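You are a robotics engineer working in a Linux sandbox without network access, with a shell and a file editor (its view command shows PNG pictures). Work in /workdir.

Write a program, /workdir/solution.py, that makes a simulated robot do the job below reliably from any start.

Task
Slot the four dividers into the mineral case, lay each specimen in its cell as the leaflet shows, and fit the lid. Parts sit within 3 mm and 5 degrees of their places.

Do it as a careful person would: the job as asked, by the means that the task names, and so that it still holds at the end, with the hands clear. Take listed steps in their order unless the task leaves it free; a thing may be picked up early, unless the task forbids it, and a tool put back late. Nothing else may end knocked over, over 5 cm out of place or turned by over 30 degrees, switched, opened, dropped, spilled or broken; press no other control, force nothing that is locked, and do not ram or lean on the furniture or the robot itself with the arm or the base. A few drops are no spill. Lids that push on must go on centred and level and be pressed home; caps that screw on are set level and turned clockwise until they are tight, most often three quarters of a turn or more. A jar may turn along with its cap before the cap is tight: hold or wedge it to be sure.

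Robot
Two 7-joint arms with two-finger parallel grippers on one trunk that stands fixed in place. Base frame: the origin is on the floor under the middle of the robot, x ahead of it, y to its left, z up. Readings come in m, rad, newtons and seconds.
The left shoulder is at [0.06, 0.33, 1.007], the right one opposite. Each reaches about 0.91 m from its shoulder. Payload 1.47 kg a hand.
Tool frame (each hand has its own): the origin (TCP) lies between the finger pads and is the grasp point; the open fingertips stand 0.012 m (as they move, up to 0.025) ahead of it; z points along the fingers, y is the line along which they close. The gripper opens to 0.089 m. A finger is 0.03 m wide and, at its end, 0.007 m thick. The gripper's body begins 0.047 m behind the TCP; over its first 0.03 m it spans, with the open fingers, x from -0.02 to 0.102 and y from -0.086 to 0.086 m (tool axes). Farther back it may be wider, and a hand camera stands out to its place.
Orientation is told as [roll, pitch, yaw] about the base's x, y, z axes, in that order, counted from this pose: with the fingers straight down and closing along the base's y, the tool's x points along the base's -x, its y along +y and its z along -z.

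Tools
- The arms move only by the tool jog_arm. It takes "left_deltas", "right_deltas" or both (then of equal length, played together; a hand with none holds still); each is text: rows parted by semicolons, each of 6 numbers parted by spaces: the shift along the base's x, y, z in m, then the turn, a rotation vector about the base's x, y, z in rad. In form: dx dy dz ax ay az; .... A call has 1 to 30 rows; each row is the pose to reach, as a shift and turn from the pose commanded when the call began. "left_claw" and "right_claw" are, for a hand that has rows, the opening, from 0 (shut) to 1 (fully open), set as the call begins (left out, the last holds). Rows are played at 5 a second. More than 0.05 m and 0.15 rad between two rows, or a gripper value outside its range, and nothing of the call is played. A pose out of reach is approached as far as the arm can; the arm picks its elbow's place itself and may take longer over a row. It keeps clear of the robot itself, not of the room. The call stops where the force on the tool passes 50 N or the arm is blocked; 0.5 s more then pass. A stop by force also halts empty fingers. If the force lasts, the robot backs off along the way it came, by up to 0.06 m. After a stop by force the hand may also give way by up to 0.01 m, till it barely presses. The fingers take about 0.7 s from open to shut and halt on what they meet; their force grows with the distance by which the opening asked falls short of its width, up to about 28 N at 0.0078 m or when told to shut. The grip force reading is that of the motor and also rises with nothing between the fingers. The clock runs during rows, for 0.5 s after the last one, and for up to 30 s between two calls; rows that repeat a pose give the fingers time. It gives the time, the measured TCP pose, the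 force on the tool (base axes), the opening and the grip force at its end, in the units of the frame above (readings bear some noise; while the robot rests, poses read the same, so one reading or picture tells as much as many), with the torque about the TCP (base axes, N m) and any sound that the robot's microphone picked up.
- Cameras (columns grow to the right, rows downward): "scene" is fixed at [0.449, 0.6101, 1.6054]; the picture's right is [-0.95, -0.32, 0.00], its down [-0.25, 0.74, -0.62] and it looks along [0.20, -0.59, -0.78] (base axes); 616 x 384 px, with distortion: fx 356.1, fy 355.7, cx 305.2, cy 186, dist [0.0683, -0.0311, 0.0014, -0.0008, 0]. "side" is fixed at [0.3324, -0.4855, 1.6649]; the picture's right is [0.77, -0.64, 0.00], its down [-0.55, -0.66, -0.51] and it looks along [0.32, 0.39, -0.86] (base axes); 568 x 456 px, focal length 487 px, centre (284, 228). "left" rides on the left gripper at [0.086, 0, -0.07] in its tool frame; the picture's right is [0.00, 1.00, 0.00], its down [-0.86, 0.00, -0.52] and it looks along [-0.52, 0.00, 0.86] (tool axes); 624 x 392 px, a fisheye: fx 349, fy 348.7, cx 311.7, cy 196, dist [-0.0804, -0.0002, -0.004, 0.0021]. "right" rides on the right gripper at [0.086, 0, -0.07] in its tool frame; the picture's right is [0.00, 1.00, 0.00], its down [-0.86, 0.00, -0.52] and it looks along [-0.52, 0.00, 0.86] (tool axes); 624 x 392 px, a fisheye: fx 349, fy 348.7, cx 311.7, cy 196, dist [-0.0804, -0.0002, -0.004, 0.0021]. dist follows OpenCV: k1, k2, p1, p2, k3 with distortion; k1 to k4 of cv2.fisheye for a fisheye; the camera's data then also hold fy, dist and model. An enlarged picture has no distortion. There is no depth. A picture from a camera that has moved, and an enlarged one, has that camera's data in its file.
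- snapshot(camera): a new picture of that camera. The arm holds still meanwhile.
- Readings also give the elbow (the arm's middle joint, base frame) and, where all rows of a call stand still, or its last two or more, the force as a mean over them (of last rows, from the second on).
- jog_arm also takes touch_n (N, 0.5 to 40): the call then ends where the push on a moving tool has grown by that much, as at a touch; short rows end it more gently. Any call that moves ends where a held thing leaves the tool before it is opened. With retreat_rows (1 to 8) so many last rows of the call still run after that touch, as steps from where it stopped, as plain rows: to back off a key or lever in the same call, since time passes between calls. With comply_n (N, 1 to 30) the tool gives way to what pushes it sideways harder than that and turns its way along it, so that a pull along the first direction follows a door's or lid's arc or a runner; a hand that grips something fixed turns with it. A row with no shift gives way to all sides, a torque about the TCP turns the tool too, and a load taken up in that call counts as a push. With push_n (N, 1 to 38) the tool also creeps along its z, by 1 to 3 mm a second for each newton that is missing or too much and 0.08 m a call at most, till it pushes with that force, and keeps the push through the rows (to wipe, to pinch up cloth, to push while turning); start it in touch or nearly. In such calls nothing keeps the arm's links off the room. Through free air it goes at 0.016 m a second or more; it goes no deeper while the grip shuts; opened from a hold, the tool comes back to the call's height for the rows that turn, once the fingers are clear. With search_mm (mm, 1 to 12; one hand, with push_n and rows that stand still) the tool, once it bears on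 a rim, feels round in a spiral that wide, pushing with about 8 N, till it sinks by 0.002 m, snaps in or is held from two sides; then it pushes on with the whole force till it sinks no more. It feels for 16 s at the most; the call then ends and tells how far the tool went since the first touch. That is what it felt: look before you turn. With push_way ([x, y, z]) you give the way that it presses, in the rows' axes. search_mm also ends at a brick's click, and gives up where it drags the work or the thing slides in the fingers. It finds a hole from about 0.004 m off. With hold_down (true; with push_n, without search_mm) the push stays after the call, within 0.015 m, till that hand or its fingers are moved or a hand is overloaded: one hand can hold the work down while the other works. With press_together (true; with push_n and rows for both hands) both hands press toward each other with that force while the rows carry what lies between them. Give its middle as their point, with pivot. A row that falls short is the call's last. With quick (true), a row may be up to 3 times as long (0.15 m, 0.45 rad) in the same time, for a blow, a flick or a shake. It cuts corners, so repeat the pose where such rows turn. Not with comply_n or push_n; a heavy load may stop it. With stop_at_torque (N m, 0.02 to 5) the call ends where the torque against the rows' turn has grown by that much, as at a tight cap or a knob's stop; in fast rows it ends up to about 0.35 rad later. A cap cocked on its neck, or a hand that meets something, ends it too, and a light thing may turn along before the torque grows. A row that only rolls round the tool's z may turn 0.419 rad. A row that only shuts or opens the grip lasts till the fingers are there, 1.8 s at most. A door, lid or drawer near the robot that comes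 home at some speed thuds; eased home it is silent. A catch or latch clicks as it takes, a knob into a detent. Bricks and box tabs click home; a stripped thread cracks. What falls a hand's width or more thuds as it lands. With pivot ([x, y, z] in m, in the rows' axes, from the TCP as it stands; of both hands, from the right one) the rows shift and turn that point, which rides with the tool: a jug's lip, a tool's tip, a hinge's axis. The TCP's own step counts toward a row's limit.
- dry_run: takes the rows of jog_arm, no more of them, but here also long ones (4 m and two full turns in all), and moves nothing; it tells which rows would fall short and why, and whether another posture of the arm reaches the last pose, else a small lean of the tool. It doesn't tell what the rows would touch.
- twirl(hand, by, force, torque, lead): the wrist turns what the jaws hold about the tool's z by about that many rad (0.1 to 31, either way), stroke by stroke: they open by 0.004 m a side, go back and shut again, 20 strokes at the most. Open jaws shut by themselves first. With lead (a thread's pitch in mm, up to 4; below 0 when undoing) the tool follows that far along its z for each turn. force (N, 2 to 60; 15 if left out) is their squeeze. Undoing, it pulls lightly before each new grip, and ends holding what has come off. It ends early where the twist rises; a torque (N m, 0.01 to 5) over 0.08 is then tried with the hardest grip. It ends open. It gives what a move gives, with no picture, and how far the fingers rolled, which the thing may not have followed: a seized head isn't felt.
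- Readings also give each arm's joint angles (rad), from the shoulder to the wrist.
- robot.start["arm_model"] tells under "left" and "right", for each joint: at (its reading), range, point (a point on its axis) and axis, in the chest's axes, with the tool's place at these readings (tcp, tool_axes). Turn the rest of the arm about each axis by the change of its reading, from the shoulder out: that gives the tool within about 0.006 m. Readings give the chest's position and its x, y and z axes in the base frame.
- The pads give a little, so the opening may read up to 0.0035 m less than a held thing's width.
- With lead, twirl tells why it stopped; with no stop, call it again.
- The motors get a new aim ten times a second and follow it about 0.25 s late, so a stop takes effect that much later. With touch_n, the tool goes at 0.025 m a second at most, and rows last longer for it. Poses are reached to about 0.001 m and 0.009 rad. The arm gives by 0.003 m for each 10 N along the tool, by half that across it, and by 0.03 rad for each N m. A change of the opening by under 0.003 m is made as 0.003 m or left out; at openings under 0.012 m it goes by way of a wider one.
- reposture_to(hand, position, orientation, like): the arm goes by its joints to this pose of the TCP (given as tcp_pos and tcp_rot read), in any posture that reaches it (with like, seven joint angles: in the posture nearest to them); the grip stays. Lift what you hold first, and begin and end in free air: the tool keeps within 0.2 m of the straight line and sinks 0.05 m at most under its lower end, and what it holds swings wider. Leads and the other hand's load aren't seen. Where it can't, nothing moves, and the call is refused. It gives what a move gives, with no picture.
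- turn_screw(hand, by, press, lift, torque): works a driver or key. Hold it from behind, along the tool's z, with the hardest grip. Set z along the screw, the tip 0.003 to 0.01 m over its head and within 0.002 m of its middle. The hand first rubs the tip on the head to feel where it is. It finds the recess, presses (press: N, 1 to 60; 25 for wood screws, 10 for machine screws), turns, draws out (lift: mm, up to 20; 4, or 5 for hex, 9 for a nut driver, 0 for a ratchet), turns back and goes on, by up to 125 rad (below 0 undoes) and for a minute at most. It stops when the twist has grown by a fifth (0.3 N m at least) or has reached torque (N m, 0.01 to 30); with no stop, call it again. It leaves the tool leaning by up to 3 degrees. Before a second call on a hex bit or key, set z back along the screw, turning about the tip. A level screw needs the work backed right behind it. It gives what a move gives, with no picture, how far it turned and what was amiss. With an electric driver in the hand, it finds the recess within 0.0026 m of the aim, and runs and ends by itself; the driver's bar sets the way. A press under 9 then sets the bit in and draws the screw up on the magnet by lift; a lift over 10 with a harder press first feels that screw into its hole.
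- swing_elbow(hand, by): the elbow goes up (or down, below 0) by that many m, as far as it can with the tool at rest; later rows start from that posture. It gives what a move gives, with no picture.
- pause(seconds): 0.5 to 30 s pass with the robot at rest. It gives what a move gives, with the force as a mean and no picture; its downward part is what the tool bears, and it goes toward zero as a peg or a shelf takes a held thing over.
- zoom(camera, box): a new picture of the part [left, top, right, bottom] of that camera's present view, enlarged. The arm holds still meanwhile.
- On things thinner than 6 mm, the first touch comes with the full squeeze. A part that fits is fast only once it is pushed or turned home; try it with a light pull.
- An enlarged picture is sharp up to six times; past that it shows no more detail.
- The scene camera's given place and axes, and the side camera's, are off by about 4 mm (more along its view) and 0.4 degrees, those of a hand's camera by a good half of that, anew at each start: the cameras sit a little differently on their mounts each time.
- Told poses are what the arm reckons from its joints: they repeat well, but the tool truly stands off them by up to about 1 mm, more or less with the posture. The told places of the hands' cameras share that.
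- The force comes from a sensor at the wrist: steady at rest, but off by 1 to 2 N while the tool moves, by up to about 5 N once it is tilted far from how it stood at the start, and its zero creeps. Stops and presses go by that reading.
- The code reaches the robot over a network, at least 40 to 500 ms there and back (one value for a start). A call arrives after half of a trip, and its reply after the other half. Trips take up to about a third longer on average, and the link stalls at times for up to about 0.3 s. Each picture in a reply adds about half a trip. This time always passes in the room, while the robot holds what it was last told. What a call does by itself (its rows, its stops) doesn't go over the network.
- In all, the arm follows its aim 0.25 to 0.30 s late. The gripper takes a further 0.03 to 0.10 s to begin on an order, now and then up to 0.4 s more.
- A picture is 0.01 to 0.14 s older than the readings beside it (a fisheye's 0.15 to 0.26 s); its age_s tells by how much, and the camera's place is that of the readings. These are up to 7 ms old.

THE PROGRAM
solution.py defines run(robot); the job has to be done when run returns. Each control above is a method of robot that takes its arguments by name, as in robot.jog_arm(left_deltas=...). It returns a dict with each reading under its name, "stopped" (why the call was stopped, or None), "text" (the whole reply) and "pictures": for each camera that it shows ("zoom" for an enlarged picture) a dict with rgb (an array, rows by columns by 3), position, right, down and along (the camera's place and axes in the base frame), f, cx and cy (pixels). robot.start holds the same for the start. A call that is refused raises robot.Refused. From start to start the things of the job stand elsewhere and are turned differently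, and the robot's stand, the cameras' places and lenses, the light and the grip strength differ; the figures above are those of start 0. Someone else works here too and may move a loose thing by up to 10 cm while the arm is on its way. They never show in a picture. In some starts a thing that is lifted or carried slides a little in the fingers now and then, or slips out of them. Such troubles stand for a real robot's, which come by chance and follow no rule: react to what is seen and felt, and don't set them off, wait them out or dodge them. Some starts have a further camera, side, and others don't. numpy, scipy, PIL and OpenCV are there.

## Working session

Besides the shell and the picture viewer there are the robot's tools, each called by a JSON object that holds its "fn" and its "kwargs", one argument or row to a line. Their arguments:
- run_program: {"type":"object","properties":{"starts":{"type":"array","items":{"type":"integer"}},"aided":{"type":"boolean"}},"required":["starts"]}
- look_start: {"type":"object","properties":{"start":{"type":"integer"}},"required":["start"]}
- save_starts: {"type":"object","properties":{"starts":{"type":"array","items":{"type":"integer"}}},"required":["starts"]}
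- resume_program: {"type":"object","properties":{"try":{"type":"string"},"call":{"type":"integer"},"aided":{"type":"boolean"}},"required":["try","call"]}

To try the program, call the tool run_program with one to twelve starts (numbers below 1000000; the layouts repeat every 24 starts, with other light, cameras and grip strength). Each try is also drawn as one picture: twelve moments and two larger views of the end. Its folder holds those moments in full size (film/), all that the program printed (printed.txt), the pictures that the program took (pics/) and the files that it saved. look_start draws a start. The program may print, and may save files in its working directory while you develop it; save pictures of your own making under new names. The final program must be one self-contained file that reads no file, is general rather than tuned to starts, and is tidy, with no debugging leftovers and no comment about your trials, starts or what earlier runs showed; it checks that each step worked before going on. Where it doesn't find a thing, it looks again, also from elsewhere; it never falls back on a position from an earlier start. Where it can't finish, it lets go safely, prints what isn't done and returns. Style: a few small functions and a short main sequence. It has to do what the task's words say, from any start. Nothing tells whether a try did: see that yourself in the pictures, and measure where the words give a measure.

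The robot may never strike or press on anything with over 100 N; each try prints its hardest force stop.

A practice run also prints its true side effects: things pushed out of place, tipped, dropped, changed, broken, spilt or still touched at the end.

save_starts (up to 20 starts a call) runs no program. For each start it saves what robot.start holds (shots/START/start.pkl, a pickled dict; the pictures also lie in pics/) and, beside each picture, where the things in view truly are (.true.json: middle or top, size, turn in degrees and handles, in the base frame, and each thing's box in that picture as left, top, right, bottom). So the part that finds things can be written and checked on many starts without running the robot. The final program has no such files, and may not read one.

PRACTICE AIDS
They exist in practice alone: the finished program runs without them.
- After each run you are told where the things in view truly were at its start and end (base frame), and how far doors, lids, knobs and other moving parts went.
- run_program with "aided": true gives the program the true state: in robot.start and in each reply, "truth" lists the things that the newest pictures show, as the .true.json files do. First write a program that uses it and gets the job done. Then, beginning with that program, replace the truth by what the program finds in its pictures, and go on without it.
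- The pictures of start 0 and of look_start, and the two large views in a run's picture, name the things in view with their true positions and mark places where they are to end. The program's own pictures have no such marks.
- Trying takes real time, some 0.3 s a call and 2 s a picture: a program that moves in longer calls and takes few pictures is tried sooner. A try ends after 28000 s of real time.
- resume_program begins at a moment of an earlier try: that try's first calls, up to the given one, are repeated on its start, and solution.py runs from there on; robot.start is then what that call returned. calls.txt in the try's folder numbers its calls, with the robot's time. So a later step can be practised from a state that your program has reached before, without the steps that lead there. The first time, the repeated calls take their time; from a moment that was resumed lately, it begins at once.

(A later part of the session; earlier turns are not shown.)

```bash
cd /workdir && ls && wc -l src/*.py && cat src/head.py src/consts.py src/geom.py
```

```text
build.sh
dev.sh
old
pics
runs
shots
solution.py
src
start0
tmp
  190 src/arm.py
   16 src/consts.py
   98 src/geom.py
   16 src/head.py
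  379 src/job.py
  237 src/kit.py
   41 src/stones.py
  181 src/view.py
 1158 total
"""Fit the dividers, the specimens and the lid into the mineral case.

Every part goes the same way: it is found and measured with the hand cameras, gripped, measured again
in the hand, lowered by touch and looked at in its place. Lengths are in m, poses are 4x4 matrices.
"""
from collections import namedtuple
from copy import copy
from itertools import product

import cv2
import numpy as np
from numpy.linalg import inv, norm
from scipy.ndimage import distance_transform_edt, uniform_filter1d
from scipy.optimize import least_squares
from scipy.spatial import ConvexHull
from scipy.spatial.transform import Rotation

UP = np.array([0, 0, 1.0])
DOWN = np.diag([1.0, -1, -1, 1])
OPEN = 0.089                  # the gripper's full opening
BOARD = 0.748                 # height of the craft board's top; the table is 8 mm lower
FLOOR, RIM = 0.0085, 0.039    # the case's floor and rim above the board
WARM = np.array([2, 0, -2.0])  # the step in log colour from the board or the table to wood
HOPELESS = 100                 # the cost of a move that can't be made
RANDOM = np.random.default_rng(0)

COLOURS = {
    "board": (87, 97, 115), "table": (157, 150, 149), "lining": (235, 224, 200), "frame": (150, 105, 85),
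    "quartz": (240, 236, 232), "malachite": (85, 160, 108), "jasper": (205, 85, 68), "amethyst": (170, 115, 195),
    "sulphur": (238, 222, 90), "sodalite": (105, 120, 190), "calcite": (245, 190, 115), "obsidian": (60, 55, 52),
    "rhodonite": (242, 155, 176)}
PALE = ("lining", "quartz", "calcite", "sulphur")  # what the dividers and the case's lining can look like


# ---------------------------------------------------------------- geometry

def pose(at=(0, 0, 0), turn=(0, 0, 0)):
    """The pose with this position and rotation vector, or a stack of them."""
    at, turn = np.broadcast_arrays(np.array(at, float), np.array(turn, float))
    T = np.zeros(at.shape[:-1] + (4, 4))
    T[..., :3, :3], T[..., :3, 3], T[..., 3, 3] = Rotation.from_rotvec(turn.copy()).as_matrix(), at, 1
    return T


def turn_of(T):
    return Rotation.from_matrix(T[..., :3, :3]).as_rotvec()


def yaw_of(T):
    return np.arctan2(T[..., 1, 0] - T[..., 0, 1], T[..., 0, 0] + T[..., 1, 1])


def put(T, points):
    return np.asarray(points, float) @ np.swapaxes(T[..., :3, :3], -1, -2) + (T[:, None, :3, 3] if T.ndim > 2 else T[:3, 3])


def nudge(T, shift=(0, 0, 0), turn=(0, 0, 0)):
    """T shifted, and turned about its own origin, along the base's axes."""
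    return pose(T[..., :3, 3] + shift, turn) @ pose(-T[..., :3, 3]) @ T


def blend(A, B, share):
    """The pose, or the poses, that lie this share of the way from A to B."""
    return nudge(A, np.multiply.outer(share, (B - A)[:3, 3]), np.multiply.outer(share, turn_of(B @ inv(A))))


def apart(A, B):
    """The distance and the angle between two poses."""
    return norm(A[:3, 3] - B[:3, 3]), norm(turn_of(inv(A) @ B))


def wrap(angle):
    return (angle + np.pi) % (2 * np.pi) - np.pi


def box(size, middle=(0, 0, 0), step=np.inf):
    """The corners of a box, or a grid of points in it."""
    counts = np.maximum(np.ceil(np.divide(size, step)), 1).astype(int) + 1
    return np.array(list(product(*(np.linspace(-.5, .5, count) for count in counts)))) * size + middle


def frame(size, width, middle):
    """The four bars of a rectangular frame."""
    return [box(np.where(axis, width, size), middle + side * (np.array(size) - width) / 2 * axis)
            for axis in np.eye(3)[:2] for side in (-1, 1)]


def faces(corners):
    """The planes of a convex body, as rows of outward normal and offset."""
    return np.unique(ConvexHull(corners).equations.round(5), axis=0)


def clearance(points, solids):
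    """How far each set of points keeps from the solids and from all that is under them, up to 1 cm."""
    flat = np.float32(points.reshape(-1, 3).T)
    gaps, least, most = np.full(flat.shape[1], 0.01), flat.min(1, initial=9), flat.max(1, initial=-9)
    for corners in solids:
        low, high = np.float32(corners.min(0) - (0.01, 0.01, 9)), np.float32(corners.max(0) + 0.01)
        if (low < most).all() and (least < high).all():
            near = np.flatnonzero(((flat > low[:, None]) & (flat < high[:, None])).all(0))
            planes = faces(np.r_[corners, corners * [1, 1, 0]])
            gaps[near] = np.minimum(gaps[near], (planes[:, :3] @ flat[:, near] + planes[:, 3:]).max(0))
    return gaps.reshape(points.shape[:-1]).min(-1)


def search(cost, size, count=2500):
    """The point of a unit cube, of so many dimensions, with about the least cost."""
    tries = RANDOM.random((count, size))
    for _ in range(7):
        best = tries[np.argsort(cost(tries))[:20]]
        steps = RANDOM.normal(size=(240, size)) * 10 ** RANDOM.uniform(-2.7, -0.7, (240, size))
        tries = np.r_[best, np.clip(np.repeat(best, 12, 0) + steps, 0, 1)]
    return best[:1]


def between(shares, *ranges):
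    """The columns of shares from 0 to 1, each stretched to its range."""
    return [low + (high - low) * share for share, (low, high) in zip(shares.T, ranges)]


def tool_pose(at, heading, lean=(0, 0)):
    """A hand pointing down: its camera's side faces the heading, its fingers lean along x and y."""
    return pose(at, np.dot(lean, [(0, -1, 0), (1, 0, 0)])) @ pose(turn=np.multiply.outer(heading, UP)) @ DOWN


def attitude(T):
    """The heading and the lean of a tool pose."""
    x, y, z = np.moveaxis(T[..., :3, 2], -1, 0)
    ratio = 1 / np.sinc(np.arctan2(np.hypot(x, y), -z) / np.pi)
    return np.stack([yaw_of(T @ DOWN), x * ratio, y * ratio], -1)
```

```bash
cd /workdir && cat src/arm.py
```

```text
# ---------------------------------------------------------------- arms

PALM = [((0.046, 0.172, 0.06), (0.003, 0, -0.077)), ((0.09, 0.07, 0.06), (0.065, 0, -0.077)),
        ((0.11, 0.11, 0.2), (0, 0, -0.2))]          # gripper body, camera and wrist, as sizes and middles
POSTURE = [-0.7, 0.1, 0.0, 1.8, 0.0, 1.3, 0.0]      # joint angles of a resting arm


def tip(width):
    """How far the fingertips stand ahead of the TCP at this opening."""
    return 0.025 - 2.5 * (width - 0.018) ** 2


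def skin(size):
    """Points on a box's broad sides, and close together round its far end."""
    end = [box((*size[:2], 0), (0, 0, size[2] / 2), step) for step in ((0.0012, 1, 1), (1, 0.0012, 1))]
    return np.unique(np.vstack([box(size, step=(0.01, 1, 0.004)), *end]), axis=0)


def fingers(width, shape=box):
    """The convex pieces of both fingers in the tool's frame, at one opening or at each of several."""
    width = np.asarray(width)[..., None]
    return [shape(size) + np.stack([0 * width, side * (width / 2 + out), tip(width) - back], -1)
            for side in (-1, 1) for size, out, back in (((0.030, 0.007, 0.037), 0.0035, 0.0185),
                                                        ((0.015, 0.007, 0.031), 0.0102, 0.0215),
                                                        ((0.024, 0.02, 0.040), 0.008, 0.057))]


def hand(T, widths, shape=skin):
    """Points all over the fingers, the gripper's body and the wrist, for a stack of tool poses."""
    body = np.vstack([box(size, middle, 0.045) for size, middle in PALM])
    return np.concatenate([put(T, np.concatenate(fingers(widths + np.zeros(len(T)), shape), 1)), put(T, body)], 1)


def raised(T, height):
    return nudge(T, max(0, height - T[2, 3]) * UP)


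def backed(T, distance=0.05):
    """A tool pose drawn back along its fingers."""
    return T @ pose(-distance * UP)


class Arm:
    """One arm with its gripper, its camera and the part that it holds."""

    def __init__(self, robot, side):
        self.robot, self.side, self.sign = robot, side, 1 if side == "left" else -1
        self.shoulder = np.array([0.06, 0.33 * self.sign, 0]) + robot.start["chest position"]
        self.load, self.grip, self.parked = None, None, False
        self.read(robot.start)
        self.lens, self.mount, self.aim = robot.start["pictures"][side], np.eye(4), self.pose
        self.camera = inv(self.pose) @ camera_pose(self.lens)

    def read(self, reply):
        """Take in a reply's readings. What is held goes along with the hand, unless it has slipped out."""
        self.pose = pose(reply[self.side + "_tcp_pos"])
        self.pose[:3, :3] = Rotation.from_euler("xyz", reply[self.side + "_tcp_rot"]).as_matrix() * [-1, 1, -1]
        self.width, self.joints, self.elbow = (reply[self.side + key] for key in ("_width", "_joint angles", "_elbow"))
        if self.load:
            self.load.pose = self.pose @ self.grip
            if self.width < 0.002 or "left the tool" in str(reply["stopped"]):
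                self.load = None
        return reply

    def bodies(self):
        """The convex pieces of the hand, and the forearm."""
        forearm = np.r_[box((0.13, 0.13, 0.13), put(self.pose, -0.25 * UP)), box((0.13, 0.13, 0.13), self.elbow)]
        return [put(self.pose, piece) for piece in fingers(self.width) + [box(*piece) for piece in PALM]] + [forearm]

    def bearing(self, point):
        return np.arctan2(point[..., 1] - self.shoulder[1], point[..., 0] - self.shoulder[0])

    def room(self, T):
        """How far tool poses stay within the arm's reach and the wrist's travel; below 0 is beyond."""
        along = T[..., :3, 2]
        span = T[..., :3, 3] - 0.2468 * along - self.shoulder
        axial = (span * along).sum(-1)
        out = span - axial[..., None] * along
        stretch = np.hypot(axial, norm(out, axis=-1) - 0.076)
        roll = np.arctan2((out * T[..., :3, 1]).sum(-1), (out * T[..., :3, 0]).sum(-1))
        bend = 2 * stretch - 0.245 - np.arcsin(axial / norm(span, axis=-1))
        return np.min([0.644 - stretch, (2.75 - abs(roll)) / 10, (bend - 0.2) / 10, (-along[..., 2] - 0.45) / 5], axis=0)

    def jog(self, poses, width=None, **how):
        """Play tool poses as rows; tells whether the arm got to the last one."""
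        self.parked = False
        if width is not None:
            how[self.side + "_claw"] = float(np.clip(width / OPEN, 0, 1))
        for first in range(0, len(poses), 30):
            batch = poses[first:first + 30]
            rows = [np.r_[(T - self.aim)[:3, 3], turn_of(T @ inv(self.aim))] for T in batch]
            how[self.side + "_deltas"] = ";".join(" ".join(f"{value:.5f}" for value in row) for row in rows)
            stopped = self.read(self.robot.jog_arm(**how))["stopped"]
            # Rows count from the commanded pose; the readings scatter round it, so they only correct it in part.
            row = min(batch, key=lambda T: np.dot(apart(T, self.pose), (1, 0.1))) if stopped else batch[-1]
            miss = np.dot(apart(row, self.pose), (1, 0.1))
            self.aim = blend(row, self.pose, 0.25 if miss < 0.003 else 1.0)
            if stopped or miss > 0.007:
                return False
        return True

    def move(self, *goals, pace=1.0, **how):
        """Go through tool poses in straight lines, turning the way that the wrist can."""
        rows, last = [], np.r_[self.aim[:3, 3], attitude(self.aim)]
        middle = self.bearing(last) + self.sign * self.joints[6]
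        last[3] = middle + wrap(last[3] - middle)
        for goal in goals:
            new = np.r_[goal[:3, 3], attitude(goal)]
            new[3] = self.bearing(new) + wrap(new[3] - self.bearing(new))
            step = new - last
            count = int(max(norm(step[:3]) / 0.028, (abs(step[3]) + norm(step[4:])) / 0.08) / pace) + 1
            rows += [last + step * (1 - np.cos(np.pi * (i + 1) / count)) / 2 for i in range(count)]
            last = new
        return self.jog([tool_pose(row[:3], row[3], row[4:]) for row in rows + [last]], **how)

    def travel(self, goal, **how):
        """Go to a pose over all that stands on the table; an arm that falls short tries again from its rest."""
        for attempt in range(2):
            if attempt or abs(self.joints[2]) > 1.5:
                self.park()
            if self.move(raised(self.aim, 0.86), raised(goal, 0.86), goal, **how):
                return True
        return False

    def feel(self, goal, force, step=0.00125):
        """Go straight to a pose until the hand feels this force; tells how far short of it it ended."""
        count = int(np.dot(apart(self.aim, goal), (1, 0.1)) / step) + 1
        self.jog(blend(self.aim, goal, np.r_[np.arange(count) + 1, count] / count), touch_n=force)
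        return apart(self.pose, goal)[0]

    def open_to(self, width):
        self.jog([self.aim] * 2, width)

    def let_go(self, spare, distance=0.05):
        """Open the fingers by so much and draw them back."""
        self.load = None
        self.open_to(self.width + spare)
        self.move(backed(self.aim, distance), pace=0.2)

    def over(self, T, height=0.055):
        """A tool pose raised until all of the held part is at least this high above the board."""
        return nudge(T, max(0, BOARD + height - put(T @ self.grip, np.vstack(self.load.solids))[:, 2].min()) * UP)

    def park(self):
        """Go to a rest at the robot's side, and untwist the arm there."""
        if not self.parked:
            rest = tool_pose((0.42, 0.65 * self.sign, 1.06), 0.7 * self.sign)
            if not self.move(raised(self.aim, 0.92), rest) or abs(self.joints[2]) > 0.8:
                self.read(self.robot.reposture_to(hand=self.side, position=rest[:3, 3].tolist(), like=POSTURE,
                                                  orientation=[0, 0, wrap(0.7 * self.sign + np.pi)]))
                self.aim = self.pose
        self.parked = True

    def zoom(self, frame):
        return self.robot.zoom(camera=self.side, box=frame)["pictures"]["zoom"]

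    def look(self, point=None, span=None):
        """An enlarged view of what lies within this span about a point, or else the camera's whole view."""
        size = np.array(self.lens["rgb"].shape[1::-1])
        middle = half = size / 2
        if span:
            seen = put(inv(self.pose @ self.camera), point)
            half = np.clip(np.arctan(span / 2 / norm(seen)) * self.lens["f"], 52, 190)
            middle = np.clip(seen[:2] / norm(seen) * 1.03 * self.lens["f"] + middle, half, size - half)
        picture = self.zoom([int(v) for v in np.r_[middle - half, middle + half]])
        self.pose = camera_pose(picture) @ inv(self.camera)
        in_view = fingers(self.width) + [box((0.04, 0.16, 0.02), (0, 0, -0.057))]
        return View(picture, self.mount, [put(self.pose, piece) for piece in in_view])

    def facing(self, T, point, distance):
        """Tool poses shifted so that a point lies at this distance in the middle of the camera's view."""
        camera = T @ self.camera
        return nudge(T, point - camera[..., :3, 3] - (distance * camera[..., :3, 2].T).T)

    def vantage(self, point, distance, azimuth, zenith, solids):
        """A pose within reach and clear of the solids from which the camera looks at a point about that way."""
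        way = np.array([np.cos(azimuth) * np.sin(zenith), np.sin(azimuth) * np.sin(zenith), -np.cos(zenith)])

        def poses(shares):
            heading, x, y, back = between(shares, (-3.2, 3.2), (-0.9, 0.9), (-0.9, 0.9), (0, 0.25))
            return self.facing(tool_pose((0, 0, 0), heading, np.c_[x, y]), point, distance + back)

        def cost(shares):
            T = poses(shares)
            gaps = clearance(hand(nudge(T, -0.015 * UP), OPEN, box), solids)
            return (norm((T @ self.camera)[:, :3, 2] - way, axis=1) + 0.5 * (1 + T[:, 2, 2]) + 0.5 * shares[:, 3]
                    + 100 * np.maximum(0.015 - self.room(T), 0) + 1000 * (0.01 - gaps))
        return poses(search(cost, 4, 600))[0]
```

```bash
cd /workdir && cat src/job.py
```

```text
# ---------------------------------------------------------------- the job

Move = namedtuple("Move", "cost arm goal take hold width opening")


def crowding(T, widths, solids):
    """The cost of tool poses at which the hand comes close to the solids."""
    gaps = clearance(hand(T, widths), solids)
    return 0.3 * (np.maximum(0.003 - gaps, 0) / 0.001) ** 2 + HOPELESS * (gaps < -0.0013)


class Job:
    """The robot's two arms and what they know of the things on the table."""

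    def __init__(self, robot):
        self.arms = [Arm(robot, "left"), Arm(robot, "right")]
        self.board, self.case, self.lid = Board(), Case(), Lid()
        self.dividers = [Divider("far long divider", 0.207, (0.03, 0), np.pi / 2),
                         Divider("near long divider", 0.207, (-0.03, 0), np.pi / 2),
                         Divider("left short divider", 0.183, (0, 0.034), 0),
                         Divider("right short divider", 0.183, (0, -0.034), 0)]
        self.specimens = [Specimen(name, cell) for name, cell in zip(SPECIMENS, Case.cells)]
        self.things = [self.case, self.lid, *self.dividers, *self.specimens]
        self.holders, self.seated, self.sweeps, self.case_known = [], [], 0, False

    def other(self, arm):
        return self.arms[arm is self.arms[0]]

    def use(self, arm):
        """Get the other arm out of this one's way, unless it holds something."""
        if not self.other(arm).load:
            self.other(arm).park()
        return arm

    def busy(self, but=None):
        """The solids of an arm that holds something."""
        return [body for arm in self.arms if arm.load and arm is not but for body in arm.bodies()]

    def solids(self, but=None):
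        return [body for thing in [self.board, *self.things] if thing is not but for body in thing.bodies()] + self.holders

    def upon(self, part, views):
        """The views without what hides a part."""
        screens = [body for thing in self.things if thing is not part for body in thing.screens()]
        return [view.past(screens, np.vstack(part.bodies())) for view in views]

    def inside(self, T):
        return (abs(inv(self.case.pose) @ T)[:3, 3] < (0.1, 0.11, 0.07)).all()

    # finding things

    def sweep(self):
        """Look down on the whole table, from other places each time."""
        views, shift = [], (0, 0.06, -0.06)[self.sweeps % 3]
        self.sweeps += 1
        for arm in sorted(self.arms, key=lambda arm: arm.parked):
            for y in (0.46, 0.26, 0.07)[::1 if arm.parked else -1]:
                point = np.array([0.645 + shift, (y + shift / 2) * arm.sign, BOARD])
                T = tool_pose(point, -8 * shift * arm.sign, (0.42 + 2 * max(shift, 0), 0))
                self.use(arm).travel(arm.facing(T, point, 0.36), width=OPEN)
                views.append(arm.look(point, 1.0))
        return views

    def spot(self, part, chart, wrong=()):
        """Give a part the pose at which the chart shows it best."""
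        chance = chart.under([put(self.board.pose, self.board.area)]) * (1.0 - chart.under(wrong))
        for thing in self.things:
            if thing is not part:
                chance *= 1 - chart.under(thing.bodies()) * (1 if isinstance(thing, Divider) and isinstance(part, Divider) else 0.6)
        part.pose = chart.find(part, chance)

    def survey(self):
        """Find roughly where everything lies that is not yet in the case."""
        views = self.sweep()
        chart, loose = Chart(views), [thing for thing in self.things if thing not in self.seated]
        if self.board.pose is None:
            self.board.pose = chart.find(self.board, 1)
            self.board.pose, _ = self.board.measure(self.upon(self.board, views))
        else:
            loose.remove(self.case)
        for thing in loose:
            thing.pose = None
        for thing in loose:
            self.spot(thing, chart)

    def nearest(self, part):
        """The arm that is to look at a part; for the case, either will do."""
        return min(self.arms, key=lambda arm: norm(part.pose[:3, 3] - arm.shoulder) + 0.15 * self.inside(part.pose) * arm.parked)

    def views(self, part, arm, count=3):
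        """Look at a part from all round."""
        point, views = part.pose[:3, 3], []
        sides = np.arctan2(part.pose[1, 0], part.pose[0, 0]) + np.pi * (0.5 + 2 * np.arange(count) / count)
        poses = [arm.vantage(point, part.distance, side, part.zenith, self.solids()) for side in sides]
        poses.sort(key=lambda T: wrap(attitude(T)[0] - arm.bearing(point)), reverse=arm.sign * arm.joints[6] > 0)
        for T in poses:
            self.use(arm).travel(T, width=OPEN)
            views.append(arm.look(point, part.span))
        return views

    def measure(self, part):
        """Measure a part near where it was last seen, and the case if it lies in it; tells whether it is there."""
        arm = self.nearest(part)
        T, support = part.measure(self.upon(part, self.views(part, arm)))
        if support > part.proof:
            self.settle(part, T)
            if part is not self.case and self.inside(T):
                self.follow_case(arm)
        return support > part.proof

    def settle(self, part, T):
        """Note a new pose of a part; what is seated goes along with the case."""
        if part is self.case:
            T, self.case_known = pose([*T[:2, 3], BOARD], yaw_of(T) * UP), True
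            for place in self.seated:
                place.pose = T @ inv(self.case_pose) @ place.pose
            self.case_pose = T
        part.pose = T

    def follow_case(self, arm):
        """Bring the case's pose up to date from where an arm stands; gives the views."""
        views = [arm.look(), arm.look(self.case.pose[:3, 3], 0.34)]
        T, support = self.case.refine(self.upon(self.case, views), (0.003, 0.003, 0.0003, 0.001, 0.001, 0.01))
        self.case_known = support > 0.5
        if self.case_known:
            self.settle(self.case, T)
        return views

    def locate(self, part):
        """Measure a part, and search the table for it if it is not where it was."""
        if part.pose is not None and self.measure(part):
            return True
        for _ in range(3):
            chart, wrong = Chart(self.sweep()), []
            for _ in range(2):
                self.spot(part, chart, wrong)
                if part.pose is None:
                    break
                if self.measure(part):
                    return True
                wrong += part.bodies()
        return False

    def calibrate(self, arm):
        """Find how the camera truly sits on the hand, from views of the case that have to agree."""
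        if self.case.pose is None:
            return False
        fits = [(view.camera, *self.case.measure([view])) for view in self.upon(self.case, self.views(self.case, arm, 5))]
        fits = [(camera, T) for camera, T, support in fits if support > 0.7]
        if len(fits) < 4:
            return False
        corners, start = box((0.15, 0.15, 0)), pose([*fits[0][1][:2, 3], BOARD], yaw_of(fits[0][1]) * UP)

        def misses(x):
            level = put(start @ pose([*x[6:8], 0], x[8] * UP), corners)
            seen = [put(camera @ pose(x[:3], x[3:6]) @ inv(camera) @ T, corners) - level for camera, T in fits]
            return np.r_[np.ravel(seen), 0.2 * x[:6]]
        x = least_squares(misses, np.zeros(9)).x
        if misses(x).std() < 0.001:
            arm.mount = arm.mount @ pose(x[:3], x[3:6])
            self.settle(self.case, start @ pose([*x[6:8], 0], x[8] * UP))
        return misses(x).std() < 0.001

    def prepare(self):
        """Get to know the table and both cameras; tells whether that worked."""
        self.survey()
        self.holders = [block for divider in self.dividers if divider.pose is not None for block in divider.holders()]
        return all(self.calibrate(arm) or self.locate(self.case) and self.calibrate(arm)
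                   for arm in sorted(self.arms, key=lambda arm: arm.parked))

    # choosing how to move a part

    def judge(self, part, start, goal, arm, shares):
        """The moves from one pose of a part to another that these shares stand for, with their costs."""
        grips, solids = part.grips(start, shares), self.solids(part)
        first, last, spare = start @ grips.take, goal @ grips.hold, 0.003 + 0.021 * shares[:, -1]
        room = np.min([arm.room(nudge(T, rise * UP)) for T in (first, last) for rise in (0, 0.06)], axis=0)
        costs = grips.cost + 60 * np.maximum(0.015 - room, 0) + 0.005 / spare + 0.2 * arm.parked
        costs += sum(2 * (1 + T[:, 2, 2]) + 5 * T[:, 2, 1] ** 2 for T in (first, last)) + (room < 0.002) * 1e3 * (1 - room)
        able = costs < 1e3
        costs[able] += crowding(first[able], (grips.width + spare)[able], solids + self.busy())
        costs[able] += crowding(last[able], grips.width[able] + part.release, solids)
        return Move(costs, arm, goal, grips.take, grips.hold, grips.width, grips.width + spare)

    def plan(self, part, start, goals, arms=None):
        """The best way for one of the free arms to bring a part from a pose to one of the goals."""
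        moves = []
        for arm, goal in product(arms or [arm for arm in self.arms if not arm.load], goals):
            best = search(lambda shares: self.judge(part, start, goal, arm, shares).cost, 6)
            cost, _, _, *grip = self.judge(part, start, goal, arm, best)
            moves.append(Move(cost[0], arm, goal, *(value[0] for value in grip)))
        return min(moves, key=lambda move: move.cost)

    def offer(self, part, start):
        """The best way to hold up a fallen divider by its edges, so that the other hand can take it by its faces."""
        point = (self.board.pose[0, 3] - 0.05, 0, 0.87)
        return min((self.plan(part, start, pose(point, (arm.sign * np.pi / 4, 0, 0)) @ pose(turn=(0 * UP, np.pi * UP)), [arm])
                    for arm in self.arms), key=lambda move: move.cost)

    def onward(self, part, start):
        """The best move from a pose toward a part's place."""
        if isinstance(part, Divider) and abs(start[2, 2]) < 0.55:
            return self.offer(part, start)
        return self.plan(part, start, self.case.pose @ part.places)

    def rests(self, part, turn):
        """Free places on the board for a part that is turned so, the handiest first."""
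        corners = np.vstack(part.solids)
        low, high, depth = corners.min(0), corners.max(0), put(turn, corners)[:, 2].min()
        spots = put(self.board.pose, box((0.26, 0.7, 0), step=0.02))
        spots = spots[np.argsort(norm(spots - (0.5, 0, 0), axis=1))]
        area = put(turn, box(high - low + part.elbowroom, (high + low) / 2, 0.015)) * (1, 1, 0) + 0.009 * UP
        free = clearance(spots[:, None] + area, self.solids(part)) > 0.008
        return [nudge(turn, spot - depth * UP) for spot in spots[free][:36:12]]

    def route(self, part):
        """The next move for a part: toward its place, or else to a rest from where that is easier."""
        direct = self.onward(part, part.pose)
        if direct.cost < part.easy or self.busy():
            return direct
        tipping = np.cross(part.pose[:3, 2], UP)
        tilt = np.arctan2(norm(tipping), part.pose[2, 2])
        for righting, share in product(part.rightings(tilt), (1, 0.5, 0)):
            turn = pose(turn=tipping / (norm(tipping) + 1e-9) * righting) @ pose(turn=turn_of(part.pose))
            turn = nudge(turn, turn=share * min(wrap(yaw_of(self.case.pose @ part.places) - yaw_of(turn)), key=abs) * UP)
            for rest in self.rests(part, turn):
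                move = self.plan(part, part.pose, [rest])
                if move.cost < min(direct.cost - 1, 20):
                    if 0 < righting < tilt or self.onward(part, rest).cost < min(direct.cost - 1.5, 20):
                        return move
                    if direct.cost < 2 * part.easy:
                        return direct
        return direct

    def aim(self, arm, goal):
        """The tool pose that sets the held part on a goal, or a little beside it where that frees the fingers."""
        part, solids = arm.load, self.solids(arm.load)

        def poses(shares):
            offsets = (2 * shares - 1) * part.leeway
            return goal @ pose(offsets[:, :3], offsets[:, 3:]) @ inv(arm.grip)

        def cost(shares):
            T = poses(shares)
            return 12 * norm(shares - 0.5, axis=1) ** 2 + crowding(T, arm.width + part.release, solids) + HOPELESS * (arm.room(T) < -0.003)
        best = search(cost, 6, 200)
        return poses(best)[0] if cost(best)[0] < HOPELESS else None

    # moving a part

    def take(self, part, move):
        """Grip a part, on the table or in the other hand; tells whether it is held."""
        arm, giver = self.use(move.arm), self.other(move.arm)
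        if not arm.travel(backed(part.pose @ move.take, 0.1 if giver.load else 0.05), width=move.opening):
            return False
        if not giver.load:
            views = self.upon(part, [arm.look(part.pose[:3, 3], part.span)])
            T, support = part.refine(views, (0.002, 0.002, 0.0005, 0.005, 0.005, 0.02))
            if support < 0.5:
                return False
            part.pose = T
        goal = part.pose @ move.take
        arm.move(backed(goal, 0.04))
        if arm.feel(goal, 3.0, 0.003) < 0.003 or arm.feel(goal, 3.0) < 0.003:
            arm.open_to(0)
            if -0.003 < arm.width - move.width < 0.005:
                slip = inv(arm.pose) @ goal
                arm.load, arm.grip = part, pose(slip[:3, 3] * (1, 0, 1), turn_of(slip) * (0, 1, 0)) @ inv(move.hold)
        if not arm.load:
            arm.let_go(move.opening - arm.width)
        if giver.load:
            giver.open_to(0)
        if giver.load and arm.load:
            giver.let_go(0.016, 0.1)
        return arm.load is not None

    def spotter(self, arm):
        """A view of a held divider from the other hand, set right by the case; its own hand sees only its edge."""
        eye, point = self.other(arm), arm.load.pose[:3, 3] - 0.02 * UP
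        eye.travel(eye.vantage(point, 0.4, -0.75 * eye.sign, 0.85, self.solids() + self.busy()), width=OPEN)
        view = eye.look(point, 0.3).past(arm.bodies()[:-1], point[None])
        T, support = self.case.refine(self.upon(self.case, [view]), (0.003, 0.003, 0.003, 0.002, 0.002, 0.004))
        if support > 0.5:
            view.camera = self.case.pose @ inv(T) @ view.camera
        return view

    def sight(self, arm):
        """Measure the case under a hand and how its part lies in the fingers; tells whether both were seen."""
        part, views = arm.load, self.follow_case(arm)
        if not self.case_known:
            return False
        if part is not self.lid:
            views = [self.spotter(arm) if isinstance(part, Divider) else arm.look(part.pose[:3, 3], 0.07)]
        slides = pose(list(product([0], [0], (0, 0, 0, 0.004, 0.004, 0.004))), list(product([0], (0, -0.12, 0.12) * 2, [0])))
        T, support = part.best(self.upon(part, views), arm.pose @ slides @ arm.grip, part.slide)
        if support > 0.5:
            part.pose, arm.grip = T, inv(arm.pose) @ T
        return support > 0.5

    def lay(self, arm, goal):
        """Carry the held part to a goal and lower it by touch, trying anew where it catches; tells whether it is out of the hand."""
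        part, seating, place = arm.load, self.inside(goal), inv(self.case.pose) @ goal
        for _ in range(12 if seating else 3):
            end = self.aim(arm, goal)
            if end is None:
                break
            self.use(arm).move(arm.over(arm.aim), arm.over(end), pace=0.6)
            if arm.load and seating:
                goal = self.case.pose @ place
                end = self.aim(arm, self.case.pose @ place) if self.sight(arm) else None
            if end is None or not arm.load or not arm.move(arm.over(end, RIM + 0.004)):
                break
            left = arm.feel(nudge(end, -0.003 * UP), 2.0) - 0.003
            if arm.load and seating and left < part.lead:
                left = arm.feel(nudge(end, -0.008 * UP), part.press, 0.001) - 0.008
            if left < 0.0025 or not arm.load:
                arm.let_go(part.release)
                break
        return not arm.load

    def put_down(self, arm, home=None):
        """Free a hand of its part: back where it lay, or on a free place, or else right where it is."""
        goals = [] if home is None or self.inside(home) or home[2, 3] > 0.85 else [home]
        if not any(self.lay(arm, goal) for goal in goals + self.rests(arm.load, pose(turn=turn_of(arm.load.pose)))):
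            arm.feel(nudge(arm.aim, (BOARD - arm.aim[2, 3]) * UP), 2.0)
            arm.let_go(0.01)

    def carry(self, part, move):
        """Make a move. A part that is to change hands stays held."""
        arm, home = move.arm, part.pose
        if self.take(part, move):
            if move.goal[2, 3] > 0.85:
                arm.travel(move.goal @ inv(arm.grip), pace=0.6)
            elif not self.lay(arm, move.goal):
                self.put_down(arm, home)

    def in_place(self, part, share=1.0):
        """Whether a part is where it belongs, within this share of the tolerance."""
        for goal in self.case.pose @ part.places:
            distance, angle = apart(part.pose, goal)
            corner = norm(put(part.pose, part.solids[0]) - put(goal, part.solids[0]), axis=1).max()
            if max(distance / 0.003, angle / np.radians(5), corner / 0.004) < share:
                return True
        return False

    def install(self, part):
        """Bring a part to its place and see that it is there."""
        if part in self.seated:
            self.seated.remove(part)
        for attempt in range(12):
            if not self.busy() and not (self.locate(part) and (self.case_known or self.locate(self.case))):
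                return False
            if self.in_place(part, 0.75 if attempt < 6 else 1.0):
                self.seated.append(part)
                return True
            move = self.route(part)
            if move.cost > HOPELESS:
                return False
            self.carry(part, move)
        return False

    def finish(self):
        for arm in self.arms:
            if arm.load:
                self.put_down(arm)
        for arm in self.arms:
            arm.park()


def run(robot):
    job = Job(robot)
    if job.prepare():
        for part in job.dividers + job.specimens + [job.lid]:
            if not job.install(part):
                print("Not done:", part.name)
                break
    job.finish()
```

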